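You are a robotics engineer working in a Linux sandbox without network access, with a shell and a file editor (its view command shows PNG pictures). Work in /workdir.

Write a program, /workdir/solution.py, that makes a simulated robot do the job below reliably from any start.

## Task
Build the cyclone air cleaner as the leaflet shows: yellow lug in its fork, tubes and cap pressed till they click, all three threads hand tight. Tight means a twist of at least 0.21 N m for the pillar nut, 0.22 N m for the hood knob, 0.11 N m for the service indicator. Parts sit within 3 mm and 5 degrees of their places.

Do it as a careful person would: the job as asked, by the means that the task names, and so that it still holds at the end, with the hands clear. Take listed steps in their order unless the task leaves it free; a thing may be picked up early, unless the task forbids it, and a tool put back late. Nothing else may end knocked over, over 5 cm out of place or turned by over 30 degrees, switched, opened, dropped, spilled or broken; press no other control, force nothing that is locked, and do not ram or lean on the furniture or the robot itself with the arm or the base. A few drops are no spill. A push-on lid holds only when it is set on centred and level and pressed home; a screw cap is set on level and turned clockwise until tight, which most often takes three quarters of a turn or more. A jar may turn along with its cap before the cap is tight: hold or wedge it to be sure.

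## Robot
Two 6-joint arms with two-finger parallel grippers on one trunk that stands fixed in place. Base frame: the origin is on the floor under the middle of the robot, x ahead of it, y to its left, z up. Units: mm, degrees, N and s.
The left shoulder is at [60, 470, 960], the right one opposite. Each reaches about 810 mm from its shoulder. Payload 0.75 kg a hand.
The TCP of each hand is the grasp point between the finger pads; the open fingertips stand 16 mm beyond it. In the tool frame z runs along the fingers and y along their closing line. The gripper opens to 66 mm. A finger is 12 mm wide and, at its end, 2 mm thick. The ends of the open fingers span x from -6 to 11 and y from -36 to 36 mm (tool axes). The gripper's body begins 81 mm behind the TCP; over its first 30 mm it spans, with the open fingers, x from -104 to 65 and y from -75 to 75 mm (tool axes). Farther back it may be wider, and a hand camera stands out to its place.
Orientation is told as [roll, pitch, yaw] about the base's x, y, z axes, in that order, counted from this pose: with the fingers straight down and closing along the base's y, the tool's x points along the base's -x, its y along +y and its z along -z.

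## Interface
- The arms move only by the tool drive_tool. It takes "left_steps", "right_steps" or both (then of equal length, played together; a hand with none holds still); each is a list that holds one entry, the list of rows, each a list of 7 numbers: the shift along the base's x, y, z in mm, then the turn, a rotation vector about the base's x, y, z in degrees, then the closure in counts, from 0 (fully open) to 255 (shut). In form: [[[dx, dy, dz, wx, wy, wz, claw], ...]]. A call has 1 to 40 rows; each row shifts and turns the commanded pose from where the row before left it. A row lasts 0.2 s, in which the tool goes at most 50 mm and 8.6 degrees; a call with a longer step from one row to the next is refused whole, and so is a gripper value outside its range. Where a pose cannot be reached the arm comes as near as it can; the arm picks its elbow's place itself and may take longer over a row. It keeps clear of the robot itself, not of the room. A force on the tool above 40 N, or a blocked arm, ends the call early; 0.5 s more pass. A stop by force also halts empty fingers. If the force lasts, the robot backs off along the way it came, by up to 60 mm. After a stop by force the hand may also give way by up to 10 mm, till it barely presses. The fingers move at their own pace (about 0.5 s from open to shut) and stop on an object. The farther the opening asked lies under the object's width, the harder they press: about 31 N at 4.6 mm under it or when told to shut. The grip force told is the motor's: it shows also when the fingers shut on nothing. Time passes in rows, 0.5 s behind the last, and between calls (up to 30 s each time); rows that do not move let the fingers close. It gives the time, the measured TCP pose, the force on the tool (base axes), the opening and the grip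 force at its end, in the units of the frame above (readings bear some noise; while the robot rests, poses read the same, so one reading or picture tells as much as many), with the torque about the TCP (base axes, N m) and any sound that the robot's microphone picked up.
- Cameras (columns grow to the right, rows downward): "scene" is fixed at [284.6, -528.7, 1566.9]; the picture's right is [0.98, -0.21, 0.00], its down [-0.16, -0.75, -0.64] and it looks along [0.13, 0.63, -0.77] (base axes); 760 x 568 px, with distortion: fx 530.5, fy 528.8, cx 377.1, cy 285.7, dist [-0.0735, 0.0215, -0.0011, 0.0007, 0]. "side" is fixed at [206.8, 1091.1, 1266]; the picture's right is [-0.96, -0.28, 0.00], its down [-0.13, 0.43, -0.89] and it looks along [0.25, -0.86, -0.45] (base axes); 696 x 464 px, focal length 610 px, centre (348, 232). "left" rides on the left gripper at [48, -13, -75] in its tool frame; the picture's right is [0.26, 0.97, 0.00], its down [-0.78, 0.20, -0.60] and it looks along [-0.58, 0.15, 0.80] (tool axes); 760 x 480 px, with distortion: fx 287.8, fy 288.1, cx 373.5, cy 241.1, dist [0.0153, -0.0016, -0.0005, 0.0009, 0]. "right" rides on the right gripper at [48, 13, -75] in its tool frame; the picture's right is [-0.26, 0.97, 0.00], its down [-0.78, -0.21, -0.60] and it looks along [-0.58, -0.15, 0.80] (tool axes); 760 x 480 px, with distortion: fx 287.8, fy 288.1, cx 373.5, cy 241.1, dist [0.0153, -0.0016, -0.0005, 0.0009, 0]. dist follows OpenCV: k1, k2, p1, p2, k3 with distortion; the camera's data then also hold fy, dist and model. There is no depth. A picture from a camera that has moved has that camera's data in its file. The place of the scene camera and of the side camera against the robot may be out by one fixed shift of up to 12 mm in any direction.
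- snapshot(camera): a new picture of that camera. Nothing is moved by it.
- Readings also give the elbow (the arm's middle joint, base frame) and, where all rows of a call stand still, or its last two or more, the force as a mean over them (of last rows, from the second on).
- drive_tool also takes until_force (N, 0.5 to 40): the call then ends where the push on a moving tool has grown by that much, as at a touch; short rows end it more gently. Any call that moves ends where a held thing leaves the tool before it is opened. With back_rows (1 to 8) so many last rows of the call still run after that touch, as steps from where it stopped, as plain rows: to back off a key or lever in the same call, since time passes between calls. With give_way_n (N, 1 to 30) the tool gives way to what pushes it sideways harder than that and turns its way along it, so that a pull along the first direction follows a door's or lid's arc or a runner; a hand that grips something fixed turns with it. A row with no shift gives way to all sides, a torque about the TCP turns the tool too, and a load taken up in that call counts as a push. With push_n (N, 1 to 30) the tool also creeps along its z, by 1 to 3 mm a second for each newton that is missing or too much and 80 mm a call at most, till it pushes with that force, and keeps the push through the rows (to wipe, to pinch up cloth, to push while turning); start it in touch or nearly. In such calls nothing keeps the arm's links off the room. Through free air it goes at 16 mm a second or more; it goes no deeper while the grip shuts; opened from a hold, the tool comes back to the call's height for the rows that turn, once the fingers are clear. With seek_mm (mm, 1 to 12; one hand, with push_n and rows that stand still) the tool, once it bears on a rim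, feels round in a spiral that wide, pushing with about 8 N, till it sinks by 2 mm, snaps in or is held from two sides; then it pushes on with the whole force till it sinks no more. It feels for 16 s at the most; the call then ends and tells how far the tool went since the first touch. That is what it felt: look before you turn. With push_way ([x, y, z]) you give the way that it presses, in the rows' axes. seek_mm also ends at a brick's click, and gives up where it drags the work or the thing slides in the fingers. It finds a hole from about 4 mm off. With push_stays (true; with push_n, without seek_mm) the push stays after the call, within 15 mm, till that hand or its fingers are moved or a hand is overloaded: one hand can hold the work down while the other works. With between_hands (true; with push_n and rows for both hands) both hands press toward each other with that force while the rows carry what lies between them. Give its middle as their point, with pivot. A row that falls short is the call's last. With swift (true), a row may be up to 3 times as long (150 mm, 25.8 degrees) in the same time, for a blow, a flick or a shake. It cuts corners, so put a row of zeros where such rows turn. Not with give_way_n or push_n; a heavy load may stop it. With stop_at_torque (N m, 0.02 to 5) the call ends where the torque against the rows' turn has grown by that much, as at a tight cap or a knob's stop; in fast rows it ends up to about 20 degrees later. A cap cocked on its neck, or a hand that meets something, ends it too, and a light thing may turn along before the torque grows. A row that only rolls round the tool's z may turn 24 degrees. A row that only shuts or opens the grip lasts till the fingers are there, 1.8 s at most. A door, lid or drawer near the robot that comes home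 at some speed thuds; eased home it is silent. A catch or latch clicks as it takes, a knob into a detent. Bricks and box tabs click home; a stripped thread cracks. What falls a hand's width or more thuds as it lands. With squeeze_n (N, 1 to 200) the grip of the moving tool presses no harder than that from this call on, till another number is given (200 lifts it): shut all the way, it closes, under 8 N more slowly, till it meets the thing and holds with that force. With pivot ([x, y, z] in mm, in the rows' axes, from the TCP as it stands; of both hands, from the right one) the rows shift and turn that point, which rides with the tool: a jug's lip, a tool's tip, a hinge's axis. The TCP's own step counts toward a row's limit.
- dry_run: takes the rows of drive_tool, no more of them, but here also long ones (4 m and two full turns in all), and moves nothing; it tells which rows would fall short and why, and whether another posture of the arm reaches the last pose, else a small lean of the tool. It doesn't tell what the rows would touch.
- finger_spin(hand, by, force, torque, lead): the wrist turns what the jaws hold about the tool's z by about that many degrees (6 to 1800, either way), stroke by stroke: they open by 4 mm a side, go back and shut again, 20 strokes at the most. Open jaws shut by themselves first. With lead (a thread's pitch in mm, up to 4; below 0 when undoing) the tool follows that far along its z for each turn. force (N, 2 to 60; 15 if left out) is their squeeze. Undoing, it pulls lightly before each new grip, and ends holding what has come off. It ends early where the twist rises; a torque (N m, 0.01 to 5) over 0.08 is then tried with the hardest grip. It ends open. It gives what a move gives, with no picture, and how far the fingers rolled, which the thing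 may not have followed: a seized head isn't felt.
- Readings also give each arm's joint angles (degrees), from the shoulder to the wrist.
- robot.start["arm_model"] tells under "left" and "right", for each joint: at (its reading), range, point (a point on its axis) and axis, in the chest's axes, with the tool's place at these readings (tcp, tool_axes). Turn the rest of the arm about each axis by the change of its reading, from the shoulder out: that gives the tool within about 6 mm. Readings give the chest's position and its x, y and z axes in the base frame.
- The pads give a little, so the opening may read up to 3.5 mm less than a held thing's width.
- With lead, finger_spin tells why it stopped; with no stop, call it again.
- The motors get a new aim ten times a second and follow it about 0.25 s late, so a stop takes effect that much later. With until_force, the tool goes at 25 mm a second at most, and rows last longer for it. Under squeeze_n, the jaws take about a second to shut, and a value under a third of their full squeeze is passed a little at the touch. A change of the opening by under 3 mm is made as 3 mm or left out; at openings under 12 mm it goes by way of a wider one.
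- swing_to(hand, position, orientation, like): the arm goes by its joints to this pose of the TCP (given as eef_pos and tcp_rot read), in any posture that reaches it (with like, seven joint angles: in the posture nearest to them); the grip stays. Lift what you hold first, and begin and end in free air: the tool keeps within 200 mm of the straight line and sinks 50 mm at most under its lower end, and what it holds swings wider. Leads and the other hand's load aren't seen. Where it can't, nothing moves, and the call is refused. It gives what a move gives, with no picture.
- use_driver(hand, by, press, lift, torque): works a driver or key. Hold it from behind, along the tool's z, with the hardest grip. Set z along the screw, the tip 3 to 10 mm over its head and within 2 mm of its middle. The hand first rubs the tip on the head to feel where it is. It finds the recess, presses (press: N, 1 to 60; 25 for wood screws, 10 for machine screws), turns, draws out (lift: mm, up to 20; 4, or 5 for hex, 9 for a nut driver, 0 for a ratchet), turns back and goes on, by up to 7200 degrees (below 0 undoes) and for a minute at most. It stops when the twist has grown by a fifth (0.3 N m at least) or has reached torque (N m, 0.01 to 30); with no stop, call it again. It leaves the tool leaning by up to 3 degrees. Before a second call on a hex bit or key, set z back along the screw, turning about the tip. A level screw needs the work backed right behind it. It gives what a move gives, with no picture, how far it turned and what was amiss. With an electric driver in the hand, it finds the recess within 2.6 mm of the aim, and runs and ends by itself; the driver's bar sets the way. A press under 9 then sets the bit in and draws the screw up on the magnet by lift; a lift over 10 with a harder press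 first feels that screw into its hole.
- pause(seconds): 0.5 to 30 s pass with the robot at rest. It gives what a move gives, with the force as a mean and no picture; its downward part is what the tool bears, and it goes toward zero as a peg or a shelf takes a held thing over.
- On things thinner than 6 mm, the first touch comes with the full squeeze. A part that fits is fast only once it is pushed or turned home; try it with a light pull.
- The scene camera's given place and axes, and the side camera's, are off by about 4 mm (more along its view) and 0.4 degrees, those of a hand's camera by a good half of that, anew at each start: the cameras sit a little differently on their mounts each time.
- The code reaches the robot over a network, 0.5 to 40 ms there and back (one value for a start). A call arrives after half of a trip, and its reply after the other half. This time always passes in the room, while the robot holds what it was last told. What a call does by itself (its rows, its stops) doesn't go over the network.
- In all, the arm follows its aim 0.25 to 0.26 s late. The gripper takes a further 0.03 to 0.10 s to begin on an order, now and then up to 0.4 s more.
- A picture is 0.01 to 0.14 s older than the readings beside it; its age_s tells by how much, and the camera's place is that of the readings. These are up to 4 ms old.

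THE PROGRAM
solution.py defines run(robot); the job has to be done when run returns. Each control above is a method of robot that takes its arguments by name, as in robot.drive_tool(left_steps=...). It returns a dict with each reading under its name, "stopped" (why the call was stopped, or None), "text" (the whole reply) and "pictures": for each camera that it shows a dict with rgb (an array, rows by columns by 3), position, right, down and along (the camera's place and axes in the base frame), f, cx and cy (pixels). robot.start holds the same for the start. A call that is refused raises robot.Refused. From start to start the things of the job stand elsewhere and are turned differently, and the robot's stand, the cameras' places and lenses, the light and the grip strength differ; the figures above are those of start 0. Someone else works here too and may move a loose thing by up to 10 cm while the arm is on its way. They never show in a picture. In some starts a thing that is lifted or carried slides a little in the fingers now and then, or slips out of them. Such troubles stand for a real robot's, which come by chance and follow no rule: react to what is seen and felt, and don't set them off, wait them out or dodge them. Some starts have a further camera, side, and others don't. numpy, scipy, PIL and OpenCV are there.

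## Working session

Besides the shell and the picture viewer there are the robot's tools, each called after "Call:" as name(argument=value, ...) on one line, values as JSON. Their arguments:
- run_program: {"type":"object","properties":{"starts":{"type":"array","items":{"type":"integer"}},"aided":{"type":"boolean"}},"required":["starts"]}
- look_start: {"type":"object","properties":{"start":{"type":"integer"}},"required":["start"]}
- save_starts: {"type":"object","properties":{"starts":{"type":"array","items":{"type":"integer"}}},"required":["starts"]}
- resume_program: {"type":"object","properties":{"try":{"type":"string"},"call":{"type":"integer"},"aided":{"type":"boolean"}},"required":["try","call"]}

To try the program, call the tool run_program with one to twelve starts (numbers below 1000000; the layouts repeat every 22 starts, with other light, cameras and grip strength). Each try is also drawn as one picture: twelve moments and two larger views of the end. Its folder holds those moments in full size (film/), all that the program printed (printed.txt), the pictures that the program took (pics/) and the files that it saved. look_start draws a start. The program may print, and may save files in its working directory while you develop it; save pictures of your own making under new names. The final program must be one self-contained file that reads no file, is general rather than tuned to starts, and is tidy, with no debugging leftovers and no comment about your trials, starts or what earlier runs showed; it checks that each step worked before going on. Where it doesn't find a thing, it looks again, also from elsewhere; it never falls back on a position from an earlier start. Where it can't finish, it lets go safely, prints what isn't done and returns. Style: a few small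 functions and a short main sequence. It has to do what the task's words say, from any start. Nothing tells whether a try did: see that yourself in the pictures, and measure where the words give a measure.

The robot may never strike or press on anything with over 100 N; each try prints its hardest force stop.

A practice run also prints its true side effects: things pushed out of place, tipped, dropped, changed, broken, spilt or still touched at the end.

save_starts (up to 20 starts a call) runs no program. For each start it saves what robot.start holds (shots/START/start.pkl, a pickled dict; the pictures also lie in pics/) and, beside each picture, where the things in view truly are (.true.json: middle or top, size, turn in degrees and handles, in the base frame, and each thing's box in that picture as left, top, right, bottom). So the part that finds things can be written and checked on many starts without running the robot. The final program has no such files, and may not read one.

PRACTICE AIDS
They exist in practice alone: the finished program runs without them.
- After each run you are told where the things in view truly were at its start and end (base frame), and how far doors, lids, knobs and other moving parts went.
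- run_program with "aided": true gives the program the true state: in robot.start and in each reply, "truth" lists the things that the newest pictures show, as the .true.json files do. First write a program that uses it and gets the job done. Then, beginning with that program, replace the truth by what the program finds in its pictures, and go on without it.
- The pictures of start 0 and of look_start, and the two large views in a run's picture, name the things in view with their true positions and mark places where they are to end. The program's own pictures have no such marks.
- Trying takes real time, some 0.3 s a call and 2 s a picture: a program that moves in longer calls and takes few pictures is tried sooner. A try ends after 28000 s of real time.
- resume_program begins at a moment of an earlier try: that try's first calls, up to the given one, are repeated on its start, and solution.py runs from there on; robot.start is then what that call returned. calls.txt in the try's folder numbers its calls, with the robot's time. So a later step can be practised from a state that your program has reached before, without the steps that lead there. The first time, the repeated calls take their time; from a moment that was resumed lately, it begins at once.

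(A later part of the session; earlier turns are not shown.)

```bash
cd /workdir/dev; cat src/80_job.py src/40_arm.py
```

```text
# ---------------------------------------------------------------- fitting the parts

@dataclass
class Thread:
    """Its length, its pitch, and the twist that counts as tight (N m)."""
    length: float
    pitch: float
    tight: float


@dataclass
class Step:
    """A part's seat over the canister's foot, the height from which it is lowered into it, how far the hand may lean
    meanwhile, and the part by which the seat is found."""
    kind: str
    at: tuple
    above: float
    lean: float
    base: str = "canister"
    clicks: bool = False
    thread: Thread = None

    def seat(self, bench):
        canister = bench.part("canister")
        base = next((part for part in bench.fitted if part.kind == self.base), canister).pose
        return shift(*base[:2, 3], canister.pose[2, 3]) @ turn("z", bearing(base[:, 0])) @ shift(self.at)


STEPS = [Step("cap", (110.5, 0, 50.5), 16, 45, clicks=True),
         Step("indicator", (-112.5, 0, 40), 12, 90, thread=Thread(4, 1, 0.11)),
         Step("safety element", (0, 0, 7.5), 108, 30),
         Step("main element", (0, 0, 7.5), 108, 30),
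         Step("washer", (0, 0, 92), 22, 38),
         Step("nut", (0, 0, 104.5), 17, 0, thread=Thread(7.5, 1.25, 0.21)),
         Step("head", (0, 0, 78), 132, 30),
         *(Step("tube", (*at, 114), 18, 90, "head", clicks=True) for at in TUBE_HOLES),
         Step("hood", (0, 0, 155), 55, 30, "head"),
         Step("knob", (0, 0, 198.3), 17, 0, "hood", thread=Thread(7, 1.25, 0.22))]
# Where to try a part that catches on something: shifts in x and y, and a turn.
SEEK = [(0, 0, 0), (-0.7, 0.4, 2.5), (-1.5, 0, -2.5), (0, 1.5, 5), (0, -1.5, -5), (1.5, 0, 0),
        (-2, -2, -2.5), (-2, 2, 2.5), (2, 2, 7.5), (2, -2, -7.5), (-3.5, 0, 0), (3.5, 0, 0), (0, 3.5, 0), (0, -3.5, 0)]


def order_tubes(bench):
    """Fill the head's holes from the farthest to the nearest, so that the hand need not reach over fitted tubes."""
    eye = apply(inv(bench.part("canister").pose), shoulder(bench.left.side))[0]
    bench.steps = sorted(STEPS, key=lambda step: (list(HOLDS).index(step.kind), -norm(step.at - eye)))


def lower(arm, goal, above):
    """Lower the held part until something bears it; returns its height over the goal."""
    arm.settle(shift(above * UP) @ goal @ inv(arm.grasp))
    for wanted in np.arange(above - 4, -13, -4):
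        went = arm.glide(shift(wanted * UP) @ goal @ inv(arm.grasp), 4)
        height = (arm.pose @ arm.grasp - goal)[2, 3]
        if not went or (arm.force[2] > 6.5 and height > wanted + 1.5) or (wanted < -2 and height > wanted + 3):
            break
    note('  lowered', between(goal, arm.pose @ arm.grasp), 'wanted %.0f' % wanted, arm.force, arm.gap)  # DEV
    if height < -5:
        raise Trouble(f"the {arm.held.kind} missed its seat")
    return height


def press_home(arm):
    """Press down harder and harder; tells whether it clicked."""
    height = arm.pose[2, 3]
    for force in range(14, 57, 6):
        if "snap" in arm.heard or arm.force[2] > 31 or arm.pose[2, 3] < height - 5:
            break
        arm.press(force)
    note('  pressed', force, arm.force, '%.1f' % (arm.pose[2, 3] - height), arm.heard)  # DEV
    arm.swing(arm.q)
    return "snap" in arm.heard


def poke(bench, part):
    """Press a part home with the tips of the shut fingers; tells whether it clicked."""
    arm = bench.left
    poses = shift(part.pose[:3, 3] + part.height * UP) @ SPINS @ DOWN @ shift(-PAD[0], 0, -FINGER[0, 0])
    pose = poses[pose_cost(bench, arm, poses, 0, part).argmin()]
    arm.grip(0)
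    bench.travel(arm, shift(30 * UP) @ pose)
    arm.settle(shift(6 * UP) @ pose)
    for depth in (3, 7, 11):
        if arm.force[2] < 5:
            arm.glide(shift(-depth * UP) @ pose, 3)
    clicked = press_home(arm)
    arm.glide(shift(40 * UP) @ pose, 10)
    arm.grip(66)
    return clicked


def catches(arm):
    """Give the held part a first turn, and tell by a light pull whether its thread has caught."""
    arm.roll(min(arm.q[5] + 160, 240))
    height = arm.pose[2, 3]
    arm.press(-14)
    caught = arm.pose[2, 3] < height + 2.5
    note('  catch %.1f' % (arm.pose[2, 3] - height), arm.force)  # DEV
    arm.swing(arm.q)
    return caught


def has_gone_in(bench, step, height):
    """Whether the lowered part is down in its seat: the head with its lug in the fork, a nut with its thread caught."""
    arm = bench.left
    if height > (5.5 if step.thread or step.kind == "tube" else 3.5):
        return False
    if step.kind == "head":
        check_hand(bench, arm, arm.look())
        return abs(between(step.seat(bench), arm.held.pose)[5]) < 8
    return step.lean > 0 or catches(arm)


def insert(bench, step, goal):
    """Carry the held part to its seat and set it in; where it catches on something, try a little to the side."""
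    arm, base, above = bench.left, bench.part(step.base), step.above
    goal = inv(step.seat(bench)) @ goal
    view = bring(bench, arm, shift(above * UP) @ step.seat(bench) @ goal)
    for tries, quality in ((SEEK[:6], 0.42), (SEEK, 0.25)):
        bench.follow(base, [view], quality)
        for x, y, yaw in tries:
            height = lower(arm, shift(x, y, 0) @ step.seat(bench) @ goal @ turn("z", yaw), above)
            if has_gone_in(bench, step, height):
                return
            above = min(height + 6, step.above + 10)
            arm.glide(shift(6 * UP) @ arm.pose)
            check_hand(bench, arm, arm.look())
    raise Trouble(f"the {step.kind} does not go in")


def regrip(bench, part):
    """Wind the wrist back over a part on its thread, look where exactly it is, and grip it without leaning on it."""
    arm, grip = bench.left, shift(UP) @ pinch(part.kind, 0)
    grip = SPINS[abs(inverse(arm.side, part.pose @ SPINS @ grip)[0][:, 5] - 155).argmin()] @ grip
    arm.grip(opening(part, grip) + 4)
    if norm(arm.pose[:3, 3] - (part.pose @ grip)[:3, 3]) > 15:
        bench.travel(arm, shift(45 * UP) @ part.pose @ grip)
    arm.swing(inverse(arm.side, shift(7 * UP) @ part.pose @ grip)[0])
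    if not bench.follow(part, [arm.look()], 0.2):
        raise Trouble(f"the {part.kind} is not under the hand")
    arm.settle(part.pose @ grip, 1.3, 10)
    arm.grip(0, squeeze_n=200)
    if abs(arm.gap - grip_width(part, grip)) > 6:
        raise Trouble(f"the {part.kind} is not between the fingers")
    arm.swing(arm.q)


def is_tight(twists, thread):
    """Whether the last twists show a firm stop, or a lasting one that has taken well over the twist asked for."""
    return twists[-1] > 0.4 or (min(twists[-8:]) > 0.12 and max(twists[-8:]) > thread.tight + 0.08)


def screw(bench, part, step):
    """Turn a part clockwise, stroke by stroke, until it stands still under more than the twist that is asked for."""
    arm, thread, twists = bench.left, step.thread, [0]
    for _ in range(22):
        regrip(bench, part)
        wound, first = arm.q[5], len(twists)
        while arm.q[5] > -140 and sum(twist > 0.12 for twist in twists[first:]) < 10:
            if not arm.roll(8 if max(twists[-2:]) > 0.1 else 24):
                break
            twists.append(arm.twist)
            if is_tight(twists, thread):
                note('  tight', *['%d' % (100 * t) for t in twists[first:]], arm.force, arm.gap, arm.heard)  # DEV
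                part.pose[2, 3] = step.seat(bench)[2, 3] - thread.length
                return draw_back(arm, HOLDS[part.kind].width + 15)
        note('  stroke', *['%d' % (100 * t) for t in twists[first:]], arm.force, arm.gap, arm.heard, true(part.kind, part.middle))  # DEV
        sunk = thread.pitch * (wound - arm.q[5]) / 360
        part.pose[2, 3] = max(part.pose[2, 3] - sunk, step.seat(bench)[2, 3] - thread.length)
    raise Trouble(f"the {part.kind} does not get tight")


def has_clicked(bench, step):
    return step.clicks and "snap" in bench.left.heard


def is_seated(bench, part, step):
    """Look at the assembly, and tell whether the part sits in its place, as far down its thread as it was turned."""
    sunk = np.clip((step.seat(bench) - part.pose)[2, 3], 0, step.thread.length if step.thread else 0)
    believed, part.pose = part.pose, shift(-sunk * UP) @ step.seat(bench)
    for count in (2, 4):
        views, others = bench.look_at(part, count, 180 + part.size, bench.left), bench.others(part)
        bench.follow(bench.part(step.base), views, 0.25)
        part.pose = shift(-sunk * UP) @ step.seat(bench)
        guesses = [rightly_turned(part, views, others)]
        if step.clicks and not has_clicked(bench, step):
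            guesses += look_alikes(Part(part.kind, shift(12 * UP) @ part.pose))
        seen = max((fit(guess, views, others, (4, 4, 1, 0.3, 0.3, 4), reaches=(5, 3, 2, 1)) for guess in guesses),
                   key=lambda fitted: fitted.quality)
        off = between(part.pose, seen.pose)
        note('SEATED?', tell(seen), off, true(part.kind, seen.middle))  # DEV
        if seen.quality > 0.25 and norm(off[:2]) < 8 and off[2] < 4 and abs(off[5]) < 8:
            part.pose, part.quality = moved(part.pose, off * [1, 1, 0, 0, 0, 1]), seen.quality
            return True
    if not has_clicked(bench, step):
        part.pose, part.quality = (seen.pose, seen.quality) if seen.quality > 0.45 else (believed, 0)
    return has_clicked(bench, step)


def place(bench, step):
    """Fetch a part and set it in. If it won't go in, its seat may have moved; if it slips, it may be in all the same."""
    arm, move = bench.left, fetch(bench, step)
    arm.heard = ""
    try:
        insert(bench, step, move.goal)
        if step.clicks:
            press_home(arm)
        let_go(arm)
    except Trouble as trouble:
        if arm.held:
            bench.part(step.base).quality = 0
        if arm.held or norm((move.part.pose - step.seat(bench))[:2, 3]) > 30:
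            raise
        print(f"Looking: {trouble}.")
    bench.fitted.append(move.part)


def fasten(bench, part, step):
    """Press a part in its place till it clicks, or screw it tight."""
    if step.clicks and not has_clicked(bench, step) and not poke(bench, part):
        raise Trouble(f"the {step.kind} has not clicked")
    if step.thread:
        screw(bench, part, step)
        if not is_seated(bench, part, step):
            raise Trouble(f"the {step.kind} is not screwed down")


def build(bench, number):
    """Do a step of the leaflet, going on from where an earlier attempt has left its part."""
    step = bench.steps[number]
    if len(bench.fitted) == number:
        place(bench, step)
    part = bench.fitted[number]
    if not is_seated(bench, part, step):
        bench.fitted.remove(part)
        raise Trouble(f"the {step.kind} is not in its place")
    fasten(bench, part, step)


def free_hands(bench):
    for arm in bench.arms:
        if arm.held:
            put_aside(bench, arm)
        elif arm.claw:
            draw_back(arm, arm.gap + 12)


def persist(action, bench, *arguments):
    """Do something; after trouble, free the hands, find what was lost and try again. Tells whether it got done."""
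    for _ in range(7):
        try:
            free_hands(bench)
            for part in bench.parts:
                if not part.quality:
                    bench.search(part)
            action(bench, *arguments)
            return True
        except Trouble as trouble:
            print(f"Trouble: {trouble}.")
            note('TROUBLE', trouble)  # DEV
    return False


def run(robot):
    bench, undone = Bench(robot), []
    bench.survey()
    persist(pull_closer, bench)
    order_tubes(bench)
    persist(gather, bench)
    for number, step in enumerate(bench.steps):
        if len(bench.fitted) < number or not persist(build, bench, number):
            undone.append(step.kind)
    with suppress(Trouble):
        free_hands(bench)
    for arm in bench.arms:
        with suppress(Trouble):
            bench.go_home(arm)
    print(f"Not done: {', '.join(undone)}." if undone else "The air cleaner is built.")


# ---------------------------------------------------------------- arms

def gravity(side, q, load=0.0):
    """Joint torques (N m) from the weight of the arm and of a load (kg)."""
    upper, fore, wrist, tool = links(side, q)
    axes = jacobian(side, q)[3:].T
    joints = np.array([frame[:3, 3] for frame in (upper, upper, fore, wrist, wrist, wrist)])
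    masses = ((1, 0.8, joints[1:3].mean(0)), (2, 0.7, joints[2:4].mean(0)),
              (5, 0.9, apply(tool, [-5, 0, -110])[0]), (5, load, tool[:3, 3]))
    return sum((np.arange(6) <= last) * kg * (np.cross(at - joints, -0.00981 * UP) * axes).sum(1)
               for last, kg, at in masses)


class Arm:
    """One arm. `read` is what the motors tell, `q` the true joint angles, `aim` what the motors were told."""

    def __init__(self, robot, name):
        self.robot, self.name = robot, name
        self.side = 1 if name == "right" else -1
        self.error, self.gain = np.zeros(12), np.ones(3)
        self.slack = np.zeros((3, 6))
        self.claw, self.load = 0.0, 0.0
        self.held, self.grasp, self.taken_at, self.heard = None, None, None, ""
        self.home = inverse(self.side, outward(self.side, (270, -520 * self.side, 1080)))[0]
        self.update(robot.start)
        self.aim = self.read

    @property
    def offset(self):
        return self.error[:6]

    @property
    def mount(self):
        return moved(twist(MOUNTS[self.name]), self.error[6:])

    @property
    def q(self):
        return self.read + self.offset

    @property
    def pose(self):
        return forward(self.side, self.q)

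    def update(self, reply):
        told = {key[len(self.name) + 1:]: value for key, value in reply.items() if key.startswith(self.name)}
        rough = np.delete(told["joint angles"], 2)
        tool = shift(told["eef_pos"])
        tool[:3, :3] = Rotation.from_euler("xyz", told["tcp_rot"], degrees=True).as_matrix()
        weight = np.array([1, 1, 1, 2, 2, 2])
        miss = between(forward(self.side, rough), tool @ DOWN) * weight
        slope = jacobian(self.side, rough) * weight[:, None]
        self.read = rough + np.linalg.solve(slope.T @ slope + 4 * np.eye(6), slope.T @ miss)
        self.gap = told["finger_gap"]
        self.force, self.twist = np.array(told.get("mean force", told["wrist_force"])), told["moment"][2]
        self.reply, self.heard = reply, self.heard + str(reply.get("heard") or "")
        return reply

    def friction(self, q, push=0):
        """Middle and half width of the band within which each joint rests off its aim while the tool pushes down."""
        torque = gravity(self.side, q, self.load - push / 9.81)
        return torque * [0, 0.15, 0.135, 0.7, 0.5, 0], abs(torque) * [0, 0.085, 0.05, 0.1, 0.1, 0] + [0.14, 0.12, 0.18, 0.13, 0.18, 0.14]

    def within_reach(self, pose):
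        """The pose, drawn in level towards the shoulder as far as the reach demands."""
        wrist = pose[:3, 3] - HAND * pose[:3, 2] - shoulder(self.side)
        excess = norm(wrist[:2]) - np.sqrt(max(REACH ** 2 - wrist[2] ** 2, 0))
        return shift(-max(excess, 0) * unit(wrist * [1, 1, 0])) @ pose

    def backed_off(self, pose, distance):
        return self.within_reach(pose @ shift(0, 0, -distance))

    def raised(self, q, rise):
        lifted = inverse(self.side, self.within_reach(shift(rise * UP) @ forward(self.side, q)))[0]
        return np.clip(q + wrap(lifted - q), JOINT_LOW, JOINT_HIGH)

    def swing(self, q):
        """Go by the joints to these true angles; a move that is refused is made in halves."""
        aim = q - self.offset - self.friction(q)[0]
        pose = forward(self.side, aim)
        angles = Rotation.from_matrix((pose @ DOWN)[:3, :3]).as_euler("xyz", degrees=True)
        try:
            self.update(self.robot.swing_to(hand=self.name, position=pose[:3, 3].tolist(), orientation=angles.tolist(),
                                            like=np.insert(aim, 2, 0).tolist()))
            self.aim = aim
        except self.robot.Refused as refusal:
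            note('refused', self.aim, aim)  # DEV
            if abs(aim - self.aim).max() < 5:
                raise Trouble(f"the {self.name} arm can't get there") from refusal
            self.swing((self.q + q) / 2)
            self.swing(q)
        self.check_load()

    def check_load(self):
        """A part is lost once the fingers have shut further than it is wide; the nut may still hang by its pillar."""
        if self.held and self.gap < (3 if self.held.kind == "nut" else 12):
            lost, self.held, self.load, self.aim = self.held, None, 0, self.read
            lost.pose, lost.quality = self.pose @ self.grasp, 0
            self.grip(66)
            raise Trouble(f"the {lost.kind} slipped out of the fingers")

    def send(self, aims, **options):
        """Drive through a list of joint aims. Where the robot changed the aim by itself, it is set anew."""
        rows = []
        for a, b in itertools.pairwise(forward(self.side, [self.aim, *aims])):
            step = between(a, b)
            only_roll = np.allclose(a[:, 2:], b[:, 2:])
            pieces = int(max(norm(step[:3]) / 48, norm(step[3:]) / (23 if only_roll else 8.3))) + 1
            rows += [[*(step / pieces).tolist(), self.claw]] * pieces
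        for first in range(0, len(rows), 40):
            self.update(self.robot.drive_tool(**{self.name + "_steps": [rows[first:first + 40]]}, **options))
            if self.reply["stopped"] or "out of reach" in self.reply["text"]:
                self.swing(self.q)
                return False
        self.aim = aims[-1]
        return True

    def glide(self, goal, step=30, learn=0.0):
        """Move straight to a pose, leading each joint that has to turn by its friction; learn from what is left over."""
        start, q = self.pose, self.q
        way = between(start, goal)
        count = int(max(norm(way[:3]) / step, norm(way[3:]) / 6, 2)) + 1
        anchor, sense, aims = q, np.zeros(6, int), []
        for i in range(count):
            q = q + wrap(inverse(self.side, moved(start, way * (i + 1) / count), np.sign(q[4]))[0] - q)
            moving = abs(q - anchor) > [0.07, 0.07, 0.1, 0.25, 0.15, 0.4]
            sense, anchor = np.where(moving, np.sign(q - anchor), sense).astype(int), np.where(moving, q, anchor)
            sag, band = self.friction(q)
            aims.append(q - self.offset - sag + sense * band + self.slack[sense, range(6)])
        arrived = self.send(aims)
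        self.slack[sense, range(6)] += learn * arrived * np.clip(q - self.q, -0.5, 0.5) * abs(sense) * ramp(q[2], 25, 65)
        return arrived

    def settle(self, goal, within=1.0, step=30):
        """Glide through free air to a pose and correct until the tool is there; returns how far off it still is."""
        within *= 1 + ramp(inverse(self.side, goal)[0][2], 55, 25)
        for attempt in range(10):
            arrived = self.glide(goal, step, learn=0.2)
            off = norm(between(self.pose, goal) * [1, 1, 0.5, 0.7, 0.7, 0.3])
            if off < within * (1 + attempt / 10) or not arrived or norm(self.force) > 20:
                break
        return off

    def press(self, force):
        """Lean straight down on what lies under the tool, by aiming each joint as far as it will give."""
        aim = self.read - self.friction(self.q, force)[0]
        self.send([*np.linspace(self.aim, aim, 5)[1:], aim, aim])

    def roll(self, angle):
        """Turn the tool about the line between its pads; clockwise from above for a positive angle."""
        turns = turn("z", np.linspace(0, angle, int(abs(angle) / 8.2) + 2)[1:])
        aims = inverse(self.side, forward(self.side, self.aim) @ shift(PAD) @ turns @ shift(-PAD))[0]
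        return self.send(aims)

    def grip(self, gap, **options):
        self.claw = float(np.clip(255 * (1 - gap / 66), 0, 255))
        self.send([self.aim], **options)

    def rest(self, seconds=0.5):
        self.update(self.robot.pause(seconds=seconds))

    def look(self):
        self.rest()
        return View(self, self.robot.snapshot(camera=self.name)["pictures"][self.name])
```

```bash
cd /workdir/dev; cat tr.sh; grep -n -i -A60 "FETCH.*nut" ../runs/050_start68/trace.txt | cut -c1-200 | head -90
```

```text
#!/bin/bash
# tr.sh run : the trace without routine calls
grep -v '^   #.*gap [0-9.]* *$' /workdir/runs/${1/_/_start}${3-*}/trace.txt | grep -v ' view \|squeeze_n.: [0-9]*} $' | sed 's/  */ /g; s/\[ /[/g; s/\.0\b//g; s/TRUE canister.*//' | cut -c1-${2:-260}
451:FETCH nut [ 339.8 -135.1  751.4] tilt 97.0 yaw 96.1 q 0.38 cost inf lean 0
452-PARK nut [ 339.8 -135.1  751.4] tilt 97.0 yaw 96.1 q 0.38 left cost 20.6 lean 120 skew 0 ends 0 [486.8 475.7 755.4] tilt 97
453-   #413 511s swing l p [324.1 -31.9 890.7] F [-2.  4.  0.] Mz -0.05 gap 65.7  
454-   #414 513s drive l 7 [  2.2 -36.2 -84.2] p [327.  -66.8 805.4] F [-2.  3.  0.] Mz -0.01 gap 65.7  
455-   #416 view 54
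456-  hover q 0.45 [-0.1  0.8 -1.7] TRUE nut [331.0, -132.0, 750.0] yaw -142.0 tilt 97
457-   #417 515s drive l 1 [0. 0. 0.] p [327.3 -67.8 805.5] F [-2.  4.  1.] Mz -0.01 gap 42.2  
458-   #418 516s drive l 3 [ -1.8  -8.1 -22.9] p [326.7 -76.5 783.2] F [-2.  4.  1.] Mz 0.0 gap 42.2  
459-   #419 518s drive l 3 [  1.8 -10.9 -23.4] p [327.2 -86.4 760.8] F [-2.  4.  2.] Mz 0.03 gap 41.8  
460-   #420 519s drive l 1 [0. 0. 0.] p [327.4 -86.9 760.4] F [-2.  4.  2.] Mz 0.0 gap 29.3 {'squeeze_n': 200} 
461-  gap 29.3 grasp off [ 1.7  2.9  0.   0.1  0.2 -0.2]
462-   #421 520s drive l 6 [ 3.7 -3.  73. ] p [328.1 -88.1 811.3] F [ 1. -1. -3.] Mz 0.03 gap 29.6  
463-   #422 521s swing l p [328.2 -88.2 812.7] F [ 0.  0. -1.] Mz 0.04 gap 0.0  {'stopped': 'stopped (left hand): the held thing left the tool; the commanded pose is now the measured one', 'heard': 't
464-   #423 522s drive l 1 [0. 0. 0.] p [328.2 -88.1 812.7] F [ 0. -0.  0.] Mz 0.0 gap 65.7  
465-TROUBLE the nut slipped out of the fingers
466-   #424 523s swing l p [326.7 -86.3 851.3] F [ 0. -0. -2.] Mz -0.01 gap 65.7  
467-   #425 525s swing l p [ 263.3  522.1 1080.3] F [2. 0. 0.] Mz -0.03 gap 65.7  
468-   #426 527s swing r p [ 303.8 -163.6  969.1] F [-1. -3.  0.] Mz -0.02 gap 66.1  
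469-   #428 view 55
470-   #429 531s swing r p [ 413.4 -216.9  939.4] F [-3. -1. -0.] Mz -0.03 gap 66.1  
471-   #431 view 56
472-   #432 535s swing r p [245.3 -63.9 939.9] F [ 0. -3. -0.] Mz 0.02 gap 66.1  
473-   #434 view 57
474-   #435 539s swing r p [ 260.9 -213.8  939.5] F [2. 2. 0.] Mz 0.0 gap 66.1  
475-   #437 view 58
476-SEARCH nut [ 336.9 -135.9  802.3] tilt 98.1 yaw 94.1 q 0.00 TRUE nut [158.0, -291.0, 11.0] yaw -167.0 tilt 97
477-   #438 568s swing r p [ 263.1 -516.6 1074.8] F [ 1.  0. -2.] Mz -0.03 gap 66.1  
478-   #439 571s swing l p [314.  673.8 950.5] F [-0.  1.  0.] Mz -0.04 gap 65.7  
479-   #441 view 59
480-   #442 575s swing l p [ 426.1  189.8 1092.9] F [-1.  2. -2.] Mz -0.05 gap 65.7  
481-   #444 view 60
482-   #445 578s swing l p [ 294.2  543.7 1072.6] F [2. 0. 1.] Mz -0.05 gap 65.7  
483-   #447 view 61
484-   #448 580s swing l p [ 459.3  474.9 1056. ] F [-3.  0. -1.] Mz -0.04 gap 65.7  
485-   #450 view 62
486-   #451 583s swing l p [ 223.   598.5 1130.5] F [1. 2. 2.] Mz 0.0 gap 65.7  
487-   #453 view 63
488-   #454 587s swing l p [ 267.1  221.2 1073.8] F [-0.  2. -1.] Mz 0.05 gap 65.7  
489-   #456 view 64
490-   #457 590s swing l p [ 462.4  407.4 1012.9] F [3. 0. 1.] Mz -0.03 gap 65.7  
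491-   #459 view 65
492-   #460 593s swing l p [ 550.   285.6 1040.7] F [-6.  1. -2.] Mz -0.01 gap 65.7  
493-   #462 view 66
494-   #463 596s swing l p [ 246.7  317.2 1067.2] F [ 2. -1.  2.] Mz -0.01 gap 65.7  
495-   #465 view 67
496-   #466 599s swing l p [ 519.1  591.4 1108.4] F [-3. -0. -2.] Mz 0.03 gap 65.7  
497-   #468 view 68
498-   #469 603s swing l p [ 263.   523.5 1080.7] F [2. 0. 2.] Mz 0.03 gap 65.7  
499-   #470 605s swing r p [ 449.4 -408.5 1114.2] F [-4.  1. -2.] Mz -0.05 gap 66.1  
500-   #472 view 69
501-   #473 608s swing r p [ 512.6 -120.5  989.8] F [1. 0. 1.] Mz 0.0 gap 66.1  
502-   #475 view 70
503-   #476 611s swing r p [ 354.6 -398.4  998.2] F [2. 2. 0.] Mz 0.03 gap 66.1  
504-   #478 view 71
505-   #479 614s swing r p [ 447.8 -366.   960.2] F [-2. -1.  0.] Mz 0.02 gap 66.1  
506-   #481 view 72
507-   #482 616s swing r p [ 439.7 -331.6 1113.7] F [-3. -2. -1.] Mz 0.01 gap 66.1  
508-   #484 view 73
509-   #485 619s swing r p [ 233.7 -362.3 1129.5] F [1. 1. 2.] Mz 0.02 gap 66.1  
510-   #487 view 74
511-   #488 622s swing r p [ 429.2 -164.5 1073.7] F [-3. -1. -2.] Mz 0.05 gap 66.1  
--
520:FETCH nut [756.4 259.7 755.5] tilt 90.5 yaw 168.4 q 0.35 cost inf lean 0
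521-   #500 664s swing r p [ 265.5 -517.1 1079. ] F [ 3. -0.  1.] Mz -0.05 gap 66.1  
522-   #501 666s swing l p [648.1 341.1 927.4] F [-3. -0.  0.] Mz -0.06 gap 65.7  
523-   #503 view 79
524-   #504 669s swing l p [600.3 206.9 943.2] F [-0.  1. -1.] Mz -0.03 gap 65.7  
525-   #505 670s swing l p [604.3 206.4 907.2] F [1. 1. 1.] Mz 0.05 gap 65.7  
526-   #507 view 80
527-   #508 675s swing l p [611.5 363.5 919.2] F [ 4. -0.  0.] Mz -0.09 gap 65.7  
528-   #509 676s swing l p [613.2 362.1 886. ] F [ 1. -0.  1.] Mz -0.04 gap 65.7  
529-   #511 view 81
530-   #512 678s swing l p [612.  363.4 925. ] F [ 0. -0. -2.] Mz 0.06 gap 65.7  
531-   #513 680s swing l p [580.8 231.8 934.3] F [-2.  1. -1.] Mz 0.02 gap 65.7  
532-   #514 681s swing l p [585.4 229.8 890.6] F [ 2. -1.  0.] Mz 0.09 gap 65.7  
533-   #516 view 82
534-SEARCH nut [753.3 358.7 762. ] tilt 109.0 yaw -98.2 q 0.16 TRUE nut [158.0, -291.0, 11.0] yaw -167.0 tilt 97
535-   #517 699s swing l p [315.1 674.6 945.8] F [ 2.  2. -1.] Mz -0.01 gap 65.7  
536-   #519 view 83
537-   #520 703s swing l p [ 425.7  189.9 1092.6] F [-3.  2. -2.] Mz -0.01 gap 65.7  
538-   #522 view 84
539-   #523 706s swing l p [ 294.   543.5 1072.8] F [2. 1. 0.] Mz -0.05 gap 65.7  
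540-   #525 view 85
541-   #526 708s swing l p [ 459.6  474.1 1056.3] F [-4.  0. -2.] Mz 0.0 gap 65.7  
542-   #528 view 86
543-   #529 711s swing l p [ 222.6  598.5 1130.6] F [1. 1. 2.] Mz 0.02 gap 65.7  
544-   #531 view 87
545-   #532 715s swing l p [ 267.1  222.  1073.3] F [-1.  2. -1.] Mz 0.02 gap 65.7  
546-   #534 view 88
547-   #535 718s swing l p [ 462.3  407.1 1012.3] F [2. 0. 1.] Mz -0.07 gap 65.7  
```

```bash
cd /workdir/dev; cat src/30_vision.py src/55_find.py
```

```text
# ---------------------------------------------------------------- pictures

MOUNTS = {"left": (48, -13, -75, -31.174, -23.975, 72.481), "right": (48, 13, -75, -25.718, -33.359, 100.843)}
# Cross sections of a finger in the tool frame: z, least and greatest x, inner and outer y counted from the pad.
FINGER = np.array([(16, -1.4, 8.6, 0, 2.5), (-40, -15, 20, 5, 21), (-56, -21, 27, 6, 30), (-81, -22, 27, 0, 42)])


def ramp(value, zero, one):
    return np.clip((value - zero) / (one - zero), 0, 1)


def colour_table():
    """For every white-balanced colour, in steps of four, how well it passes for each of the parts' colours."""
    steps = np.arange(2, 256, 4)
    hue, vivid, bright = cv2.cvtColor(grid(steps, steps, steps)[None].astype(np.float32), cv2.COLOR_RGB2HSV)[0].T
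    vivid = vivid * bright / (bright + 12)

    def near(centre, width):
        return ramp(abs(wrap(hue - centre)), width + 8, width - 4)

    green = near(150, 26) * ramp(vivid, 0.12, 0.22) * ramp(bright, 25, 60)
    grey = ramp(vivid, 0.36, 0.22) * (1 - green)
    beige = np.maximum(near(46, 18) * ramp(vivid, 0.05, 0.16) * ramp(bright, 50, 90), 0.8 * grey * ramp(bright, 160, 200))
    return np.stack([green, grey * ramp(bright, 60, 120), ramp(vivid, 0.45, 0.3) * (1 - green) * ramp(bright, 175, 115),
                     near(4, 16) * ramp(vivid, 0.28, 0.42), near(50, 20) * ramp(vivid, 0.28, 0.42),
                     near(215, 16) * ramp(vivid, 0.28, 0.42), beige, grey, 1 - green, 0.7 * (1 - green),
                     near(68, 40) * ramp(vivid, 0.25, 0.4)], -1).reshape(64, 64, 64, -1).astype(np.float32)


COLOURS = colour_table()


class View:
    """A picture from a hand camera, white-balanced on the bench's green."""

    def __init__(self, arm, picture):
        self.arm, self.read, self.gap = arm, arm.read, arm.gap
        self.rgb = np.asarray(picture["rgb"], np.uint8)
        self.focal = np.array([picture["f"], picture.get("fy", picture["f"])])
        self.centre = np.array([picture["cx"], picture["cy"]])
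        self.lens = np.array(picture.get("dist", np.zeros(5)), float)
        self.locate()
        self.fingers = np.zeros(self.rgb.shape[:2] + (2,), np.uint8)
        for k, side in enumerate((-1, 1)):
            corners = np.vstack([grid(row[1:3], side * (row[3:] + self.gap / 2), row[:1]) for row in FINGER[:3]])
            outline = cv2.convexHull(self.project(apply(self.tool, corners)).astype(np.int32))
            mask = cv2.fillConvexPoly(np.zeros(self.rgb.shape[:2], np.uint8), outline, 1)
            self.fingers[..., k] = cv2.dilate(mask, np.ones((7, 7)))
        self.free = 1 - self.fingers.max(-1)
        seen = self.rgb[::4, ::4][self.free[::4, ::4] > 0]
        bench = seen[(seen[:, 1] > 1.15 * seen[:, 0]) & (seen[:, 1] > 1.03 * seen[:, 2]) & (seen[:, 1] > 80)]
        if len(bench) > 1500:
            arm.gain = [109, 165, 140] / np.median(bench, 0)
        self.gain, self.smooth = arm.gain, cv2.GaussianBlur(self.rgb, (0, 0), 0.7)

    def colours(self, rgb):
        white = ramp(rgb.min(-1, keepdims=True).astype(np.float32), 215, 245)
        index = np.minimum(rgb * (white + (1 - white) * self.gain.astype(np.float32)), 255).astype(np.uint8) >> 2
        return COLOURS[index[..., 0], index[..., 1], index[..., 2]]

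    def shows(self, points):
        """Which points are in the picture and not behind a finger."""
        pixels = self.project(points)
        sideways = ((points - self.tool[:3, 3]) @ self.tool[:3, 1])[..., None] * [-1, 1]
        behind = np.maximum(sideways, MOUNTS[self.arm.name][1] * np.array([-1, 1]) - 8) > self.gap / 2 + 2
        hidden = (behind & (sample(self.fingers, pixels) > 0)).any(-1)
        return ((pixels > 6) & (pixels < np.array(self.rgb.shape[1::-1]) - 7)).all(-1) & ~hidden

    def locate(self):
        self.tool = forward(self.arm.side, self.read + self.arm.offset)
        self.pose = self.tool @ self.arm.mount
        self.eye = self.pose[:3, 3]

    def sensitivity(self):
        """Shift and turn of this camera for a unit of each joint offset and mount error of both arms."""
        joints = jacobian(self.arm.side, self.read + self.arm.offset)
        joints[:3] += np.radians(np.cross(joints[3:].T, self.eye - self.tool[:3, 3])).T
        own = np.c_[joints, np.kron(np.eye(2), self.tool[:3, :3])]
        return np.c_[own * (self.arm.side < 0), own * (self.arm.side > 0)]

    def project(self, points):
        x, y, z = np.moveaxis((points - self.eye) @ self.pose[:3, :3], -1, 0)
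        z = np.maximum(z, 0.4 * np.hypot(x, y) + 1e-6)
        x, y, (k1, k2, p1, p2, k3) = x / z, y / z, self.lens
        r = x * x + y * y
        scale = 1 + r * (k1 + r * (k2 + r * k3)) + 2 * (p1 * y + p2 * x)
        scale = np.where(r < 3, scale, 1)
        return np.stack([x * scale + p2 * r, y * scale + p1 * r], -1) * self.focal + self.centre

    def rays(self, pixels):
        """Sight lines in the camera's own frame."""
        matrix = np.vstack([np.c_[np.diag(self.focal), self.centre], UP])
        flat = cv2.undistortPoints(np.array(pixels, float).reshape(-1, 1, 2), matrix, self.lens)[:, 0]
        return unit(np.c_[flat, np.ones(len(flat))])


def sample(image, pixels):
    """The image's values at pixel positions of any array shape; zero outside."""
    flat = pixels.reshape(-1, 2).astype(np.float32)
    rows = np.resize(flat, (len(flat) // 1024 + 1, 1024, 2))
    values = cv2.remap(image, rows, None, cv2.INTER_LINEAR).reshape((-1,) + image.shape[2:])
    return values[:len(flat)].reshape(pixels.shape[:-1] + image.shape[2:])


def edges(view, part, others, reach):
    """Look for the part's outline up to `reach` mm from where it is expected.

    Gives the visible outline points, their normals in pixels per mm, the pixels to the best edge along each normal,
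    how convincing that edge is, and how convincing it could be.
    """
    points, tangents = part.outline(view.eye)
    keep = view.shows(points)
    points, tangents = points[keep], tangents[keep]
    far, rays = norm(points - view.eye, axis=1), unit(points - view.eye)
    keep = cast([part, *others], view.eye, rays)[0] > far - 1.5
    points, normals = points[keep], unit(np.cross(rays, tangents))[keep]
    pixels = view.project(points)
    across = view.project(points + normals) - pixels
    scale = norm(across, axis=1, keepdims=True)
    a, b = (cast([part, *others], view.eye, unit(points + side * normals / scale - view.eye))[1] for side in (-1.5, 1.5))
    span = int(np.clip(reach * view.focal[0] / norm(part.middle - view.eye), 2, 24))
    steps = np.arange(-span - 2, span + 3)
    rgb = sample(view.smooth, pixels[:, None] + steps[:, None] * (across / scale)[:, None]).astype(np.float32)
    slope = norm(rgb[:, 2:] - rgb[:, :-2], axis=-1)
    before, here, after = slope[:, :-2], slope[:, 1:-1], slope[:, 2:]
    n, like = np.arange(len(points)), view.colours(rgb)
    like_a, like_b = like[n, :, a], like[n, :, b]
    neutral = np.isin([a, b], (PALE, DARK, BEIGE, GREY, PLEATS, HOLE)).all(0)
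    plain = (a == b) | neutral
    change = (like_a - like_b)[:, :-4] - (like_a - like_b)[:, 4:]
    own = np.where((a != GREEN)[:, None], like_a[:, :-4], like_b[:, 4:])
    fitting = np.where(plain[:, None], 0.1 + 0.4 * np.maximum(like_a[:, :-4], like_b[:, 4:]),
                       0.1 + 0.3 * own + 0.6 * np.clip(change / 1.6, 0, 1) * (0.3 + 0.7 * own))
    merit = fitting * here ** 2 / (here ** 2 + 200) * ((here >= before) & (here > after))
    best = (merit * np.exp(-0.5 * (steps[2:-2] / span) ** 2)).argmax(1)
    offset = best - span + ((after - before) / (2 * np.maximum(2 * here - before - after, 1e-3)))[n, best].clip(-1, 1)
    return points, normals * scale, offset, merit[n, best], np.where(plain, 0.5, 1)


def leverage(points, normals, centre):
    """Pixels by which outline points move for a shift and a turn about the centre."""
    return np.c_[normals, np.radians(np.cross(points - centre, normals))]


def solve(slopes, offsets, weights, stiffness, drift, soft):
    """Robust least-squares step, held back by a prior of this stiffness from which the unknowns have drifted."""
    step = np.zeros(slopes.shape[1])
    for scale in (4, 2, 1.4, 1, 1, 1):
        pull = slopes.T * weights / (1 + ((offsets - slopes @ step) / (scale * soft)) ** 2) ** 2
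        step = np.linalg.solve(pull @ slopes + stiffness, pull @ offsets - stiffness @ drift)
    return step


def shows_other_end(view, knob):
    """Whether the knob's dark bore is seen where its top should be, or is missing where its underside should be."""
    facing = unit(view.eye - knob.middle) @ knob.pose[:3, 2]
    rings = apply(knob.pose @ SPINS, grid((2, 4, 6, 10, 11, 12), [0], [knob.height * (facing > 0)]))
    middle, rim = np.split(sample(view.smooth, view.project(rings)).mean(-1), 2, axis=1)
    bored = np.percentile(middle, 15) < 0.52 * np.percentile(rim, 25)
    global RATIO; RATIO = np.percentile(middle, 15) / (0.1 + np.percentile(rim, 25))  # DEV
    return abs(facing) > 0.3 and view.shows(rings).all() and bored == (facing > 0)


def fit(guess, views, others=(), spread=(30, 30, 1, 1, 1, 30), axes=np.eye(3), reaches=(8, 5, 3, 1.5, 1)):
    """Move a part till its outline lies on the pictures' edges; `spread` tells how far off it may be in these axes."""
    part = Part(guess.kind, guess.pose)
    frame = np.kron(np.eye(2), axes)
    stiffness, drift = frame / np.square(spread) @ frame.T, np.zeros(6)
    for reach in reaches:
        points, normals, offsets, merit, best = map(np.concatenate, zip(*(edges(v, part, others, reach) for v in views)))
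        if len(points) < 12:
            return Part(guess.kind, guess.pose)
        slopes = leverage(points, normals, part.middle)
        soft = np.maximum(0.4 * reach * norm(normals, axis=1), 1.2)
        step = solve(slopes, offsets, merit, stiffness, drift, soft)
        part.pose, drift = shift(part.middle) @ twist(step) @ shift(-part.middle) @ part.pose, drift + step
        part.quality = (merit * np.exp(-((offsets - slopes @ step) / soft) ** 2)).sum() / (best.sum() + 10 * len(views))
    if part.kind == "knob":
        part.quality *= 1 - 0.6 * np.mean([shows_other_end(view, part) for view in views])
    return part


# ---------------------------------------------------------------- finding parts

CELL, LAYERS = 3, np.array([4, 14, 24, 46, 62, 84])
# The ways in which a part may rest: its tilt and the height of its middle over the bench.
RESTING = {"cap": [(0, 7)], "safety element": [(0, 29), (90, 26)],
           "nut": [(97, 8), (0, 58), (109, 21)], "indicator": [(90, 14), (0, 33), (180, 24)],
           "washer": [(0, 3), (0, 24)], "knob": [(0, 11), (0, 28), (90, 18), (180, 11)],
           "tube": [(90, 13.5), (0, 23), (0, 33), (180, 23)]}


def placed(kind, middle, yaw=0, lean=0):
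    part = Part(kind, shift(middle) @ turn("z", yaw) @ turn("y", lean))
    part.pose = part.pose @ shift(0, 0, -part.height / 2)
    return part


def best_views(views, part, others, count=5):
    """The views that show the part largest and least hidden."""
    def worth(view):
        points = part.middle + 0.5 * part.size * grid((-1, 0, 1), (-1, 0, 1), (0.2,))
        far = norm(points - view.eye, axis=1)
        clear = cast(others, view.eye, unit(points - view.eye))[0] > far - 5
        return (view.shows(points) & clear).mean() ** 2 * (view.eye[2] - part.middle[2]) / far.mean() ** 2

    return sorted(views, key=worth, reverse=True)[:count]


def novelty(part, views, known):
    """A factor that is low where most of the edges that a part was fitted to belong to known parts."""
    merits, shared = [[1e-6]], [[0]]
    for view in views:
        points, normals, _, merit, _ = edges(view, part, known, 1)
        a, b = (cast(known, view.eye, unit(points + side * unit(normals) - view.eye))[1] for side in (-2.5, 2.5))
        merits.append(merit)
        shared.append(a != b)
    return 1 - 0.8 * ramp(np.average(np.concatenate(shared), weights=np.concatenate(merits)), 0.3, 0.7)


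def tubes_on(rack, views, known):
    """Likely poses of a tube that lies on the rack; both have the same colour, so only edges tell."""
    spots = apply(rack.pose, grid(range(-54, 55, 18), range(-126, 127, 18), [31.5]))
    views = best_views(views, rack, [], 4)
    fits = sorted((fit(placed("tube", spot, yaw, 90), views, [rack], reaches=(9, 5, 2))
                   for spot in spots for yaw in range(0, 180, 30)), key=lambda tube: tube.quality)[-150:]
    return sorted(fits, key=lambda tube: tube.quality * novelty(tube, views, known))[-10:]


def disc(radius):
    return cv2.getStructuringElement(cv2.MORPH_ELLIPSE, (2 * (radius // CELL) + 1,) * 2)


class Chart:
    """The colours that the views agree on, in level layers over the whole bench or a stretch of it."""

    def __init__(self, views, level, low, high, whole=None):
        self.views, self.level, self.low = views, level, np.array(low)
        self.cells = np.moveaxis(np.mgrid[low[0]:high[0]:CELL, low[1]:high[1]:CELL], 0, -1)
        self.layers = []
        for z in level + LAYERS:
            points = np.dstack([self.cells, np.full(self.cells.shape[:2], z)])
            total, count = 0, 1e-3
            for view in views:
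                pixels, drop = view.project(points), view.eye[2] - z
                weight = sample(view.free, pixels) * (drop / norm(points - view.eye, axis=-1)) ** 5 * 300 / drop
                weight = weight[..., None].astype(np.float32)
                total, count = total + weight * view.colours(sample(view.smooth, pixels)), count + weight
            self.layers.append(np.moveaxis(total / count, -1, 0).copy())
        if whole:
            self.bench = whole.at(whole.bench, self.cells)
        else:
            bare = cv2.morphologyEx(np.uint8(self.layers[0][GREEN] > 0.5), cv2.MORPH_OPEN, disc(5))
            self.bench = cv2.fillConvexPoly(0 * bare, cv2.convexHull(cv2.findNonZero(bare)), 1)

    def at(self, image, points):
        return sample(image, (points[..., 1::-1] - self.low[::-1]) / CELL)

    def clutter(self, known):
        """Cells under large things that are no known parts."""
        covered = self.layers[0][GREEN] < 0.25
        for part in known:
            eyes = np.c_[self.cells.reshape(-1, 2), np.full(covered.size, self.level + 300)]
            covered &= cast([part], eyes, -UP)[1].reshape(covered.shape) == GREEN
        return cv2.morphologyEx(np.uint8(covered), cv2.MORPH_OPEN, disc(48))

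    def likeness(self, part):
        """For each cell, how much the chart there looks like this part, which stands over the origin."""
        steps = np.arange(-(part.size // CELL) - 4, part.size // CELL + 5) * CELL
        depth, colour = (v.reshape(len(steps), -1) for v in cast([part], grid(steps, steps, [200]), -UP))
        layer = abs(np.minimum(depth, 200)[..., None] + LAYERS - 195).argmin(-1)
        total, count = 0, 0
        for k, c in {*zip(layer.ravel(), colour.ravel())}:
            inner = (layer == k) & (colour == c)
            if c not in (GREEN, HOLE):
                around = cv2.dilate(np.uint8(inner), np.ones((7, 7))) * (colour == GREEN)
                kernel, share = inner / inner.sum() - 0.6 * around / max(around.sum(), 1), np.sqrt(inner.sum())
                total, count = total + share * cv2.filter2D(self.layers[k][c], -1, kernel), count + share
        return total / count

    def guesses(self, kind, lean, height, known, count):
        """The likeliest places and turns of a part that rests in one way."""
        yaws = np.arange(0, 360, 15) if lean % 180 or kind in ("rack", "canister", "head") else np.zeros(1)
        maps = np.array([self.likeness(placed(kind, (0, 0, height), yaw, lean)) for yaw in yaws])
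        middles = np.dstack([self.cells, np.full(maps.shape[1:], self.level + height)])
        maps *= cv2.dilate(self.bench, disc(6)) * (1 - self.clutter(known) if kind in RESTING else 1)
        maps *= np.minimum(*(norm(self.cells - shoulder(side)[:2], axis=-1) for side in (-1, 1))) < 790
        for part in known:
            near = norm(middles - part.middle, axis=-1) < part.size
            maps[:, near] *= part.distance(middles[near] + 2 * UP) > -4
        for _ in range(count):
            k, *cell = np.unravel_index(maps.argmax(), maps.shape)
            guess = placed(kind, middles[*cell], yaws[k], lean)
            if maps[k, *cell] < 0.08:
                return
            yield guess
            maps[np.multiply.outer(abs(wrap(yaws - yaws[k])) < 50, norm(middles - guess.middle, axis=-1) < 14)] = 0

    def fits(self, guesses, known, reaches):
        """Fits from these guesses that can stand where they are, best first.

        It counts against a fit that it is tipped, and against a tube that it lies by a sheet of paper.
        """
        white = (self.layers[0][PALE] - self.layers[0][DARK]).clip(0)
        paper, fits = cv2.blur(self.clutter(known) * white, (25, 25)), []
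        for guess in guesses:
            views = best_views(self.views, guess, known)
            for tipping in (1,) if guess.kind in ("rack", "canister") else (0.1, 25):
                part = fit(guess, views, known, (20, 20, 6, tipping, tipping, 30), reaches=reaches)
                tipped = min(abs(tilt(part.pose) - lean) for lean in (0, 90, 97, 180))
                part.quality *= 1 - 0.08 * ramp(tipped, 1, 5) - self.at(paper, part.middle) * (part.kind == "tube")
                if part.quality > 0.12 and stands_free(part, known, self.level):
                    part.quality *= novelty(part, views, known)
                    fits.append(part)
        return sorted(fits, key=lambda part: -part.quality - 0.02 * part.pose[2, 2])

    def find(self, kind, known, count=1):
        """The parts of a kind that fit the pictures best and do not overlap known parts."""
        ways = RESTING.get(kind, [(0, Part(kind, None).height / 2)])
        guesses = [guess for lean, height in ways
                   for guess in self.guesses(kind, lean, height, known, 4 + (6 + 4 * count) * (lean % 180 > 0))]
        for rack in (part for part in known if part.kind == "rack"):
            over = [guess for guess in guesses if rack.distance(np.r_[guess.middle[:2], self.level + 5]) < 5]
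            guesses += [Part(kind, shift(0, 0, self.level + 18 - guess.lowest) @ guess.pose) for guess in over]
            if kind in ("tube", "indicator", "nut"):
                guesses += [Part(kind, rack.pose @ shift(x, y, 10)) for x, y in rack.solids[1:9, :2]]
        return self.choose(guesses, known, count)

    def choose(self, guesses, known, count=1):
        likely, found = [], []
        for part in self.fits(guesses, known, (8, 5, 3, 1.5, 1)):
            if len(likely) < count + 4 and all(norm(part.middle - other.middle) > 20 for other in likely):
                likely.append(part)
        for part in self.fits([twin for part in likely for twin in look_alikes(part)], known, (6, 3, 2, 1)):
            if len(found) < count and stands_free(part, found, self.level):
                found.append(grounded(part, self.level))
        return found


def grounded(part, level):
    """The part, lifted or lowered onto the bench or the rack if it was fitted only a little off them."""
    for deck in (level, level + 18):
        if abs(part.lowest - deck) < 3.5:
            part.pose = shift(0, 0, deck - part.lowest) @ part.pose
    return part


def stands_free(part, others, level):
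    """Whether a part can be where it was fitted: on or near the bench, and not inside anything."""
    rims = part.rims
    core = np.vstack([rims, (rims + part.middle) / 2]) if part.kind in ("tube", "knob") else rims
    foot = rims[rims[:, 2] < part.lowest + 3]
    foot = foot + 5 * UP + 3 * unit((part.middle - foot) * [1, 1, 0.01])
    inside = any(norm(part.middle - other.middle) < (21 if other.kind == part.kind else 10)
                 or (other.distance(core) < -2.5).mean() > 0.08 or (other.distance(foot) < -3).mean() > 0.5
                 for other in others)
    return -5 < part.lowest - level < 34 and not inside


def flips(part):
    """The part turned end for end, if it then looks much the same."""
    changes = [turn("z", 180)] if part.kind in ("canister", "rack") else []
    if part.kind in ("tube", "knob"):
        changes = [shift(0, 0, part.height + along) @ turn("y", 180) for along in (-3, 3)]
    return [Part(part.kind, part.pose @ change) for change in changes]


def look_alikes(part):
    """A part in its pose, in nearby ones, and flipped."""
    yaws = (0, -9, -4, 4, 9) if part.kind in RESTING and tilt(part.pose) > 45 else (0,)
    return [Part(part.kind, moved(part.pose, [0, 0, 0, 0, 0, yaw])) for yaw in yaws] + flips(part)


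def rightly_turned(part, views, others):
    """The part; if it is the head, turned by up to a twelfth of a turn to where its holes are seen."""
    if part.kind != "head":
        return part
    seen = max((fit(Part("head", part.pose @ turn("z", yaw)), views, others, (4, 4, 3, 0.5, 0.5, 12), reaches=(6, 4, 2, 1))
                for yaw in range(-24, 25, 12)), key=lambda head: head.quality)
    return Part("head", part.pose @ turn("z", between(part.pose, seen.pose)[5]))


def lug_votes(head, views, others):
    """For each sixth of a turn, how much the views speak for the head's lug being there."""
    spots = apply(head.pose @ turn("z", np.arange(0, 360, 60)), grid((-3, 3), (-74, -78), (17.5,))).reshape(-1, 3)
    votes = np.zeros(len(spots))
    for view in views:
        clear = cast([head, *others], view.eye, unit(spots - view.eye))[0] > norm(spots - view.eye, axis=1) - 2
        yellow = view.colours(sample(view.smooth, view.project(spots)))[:, YELLOW]
        votes = votes + (view.shows(spots) & clear) * (yellow - 0.2)
    return votes.reshape(6, -1).mean(1)
```

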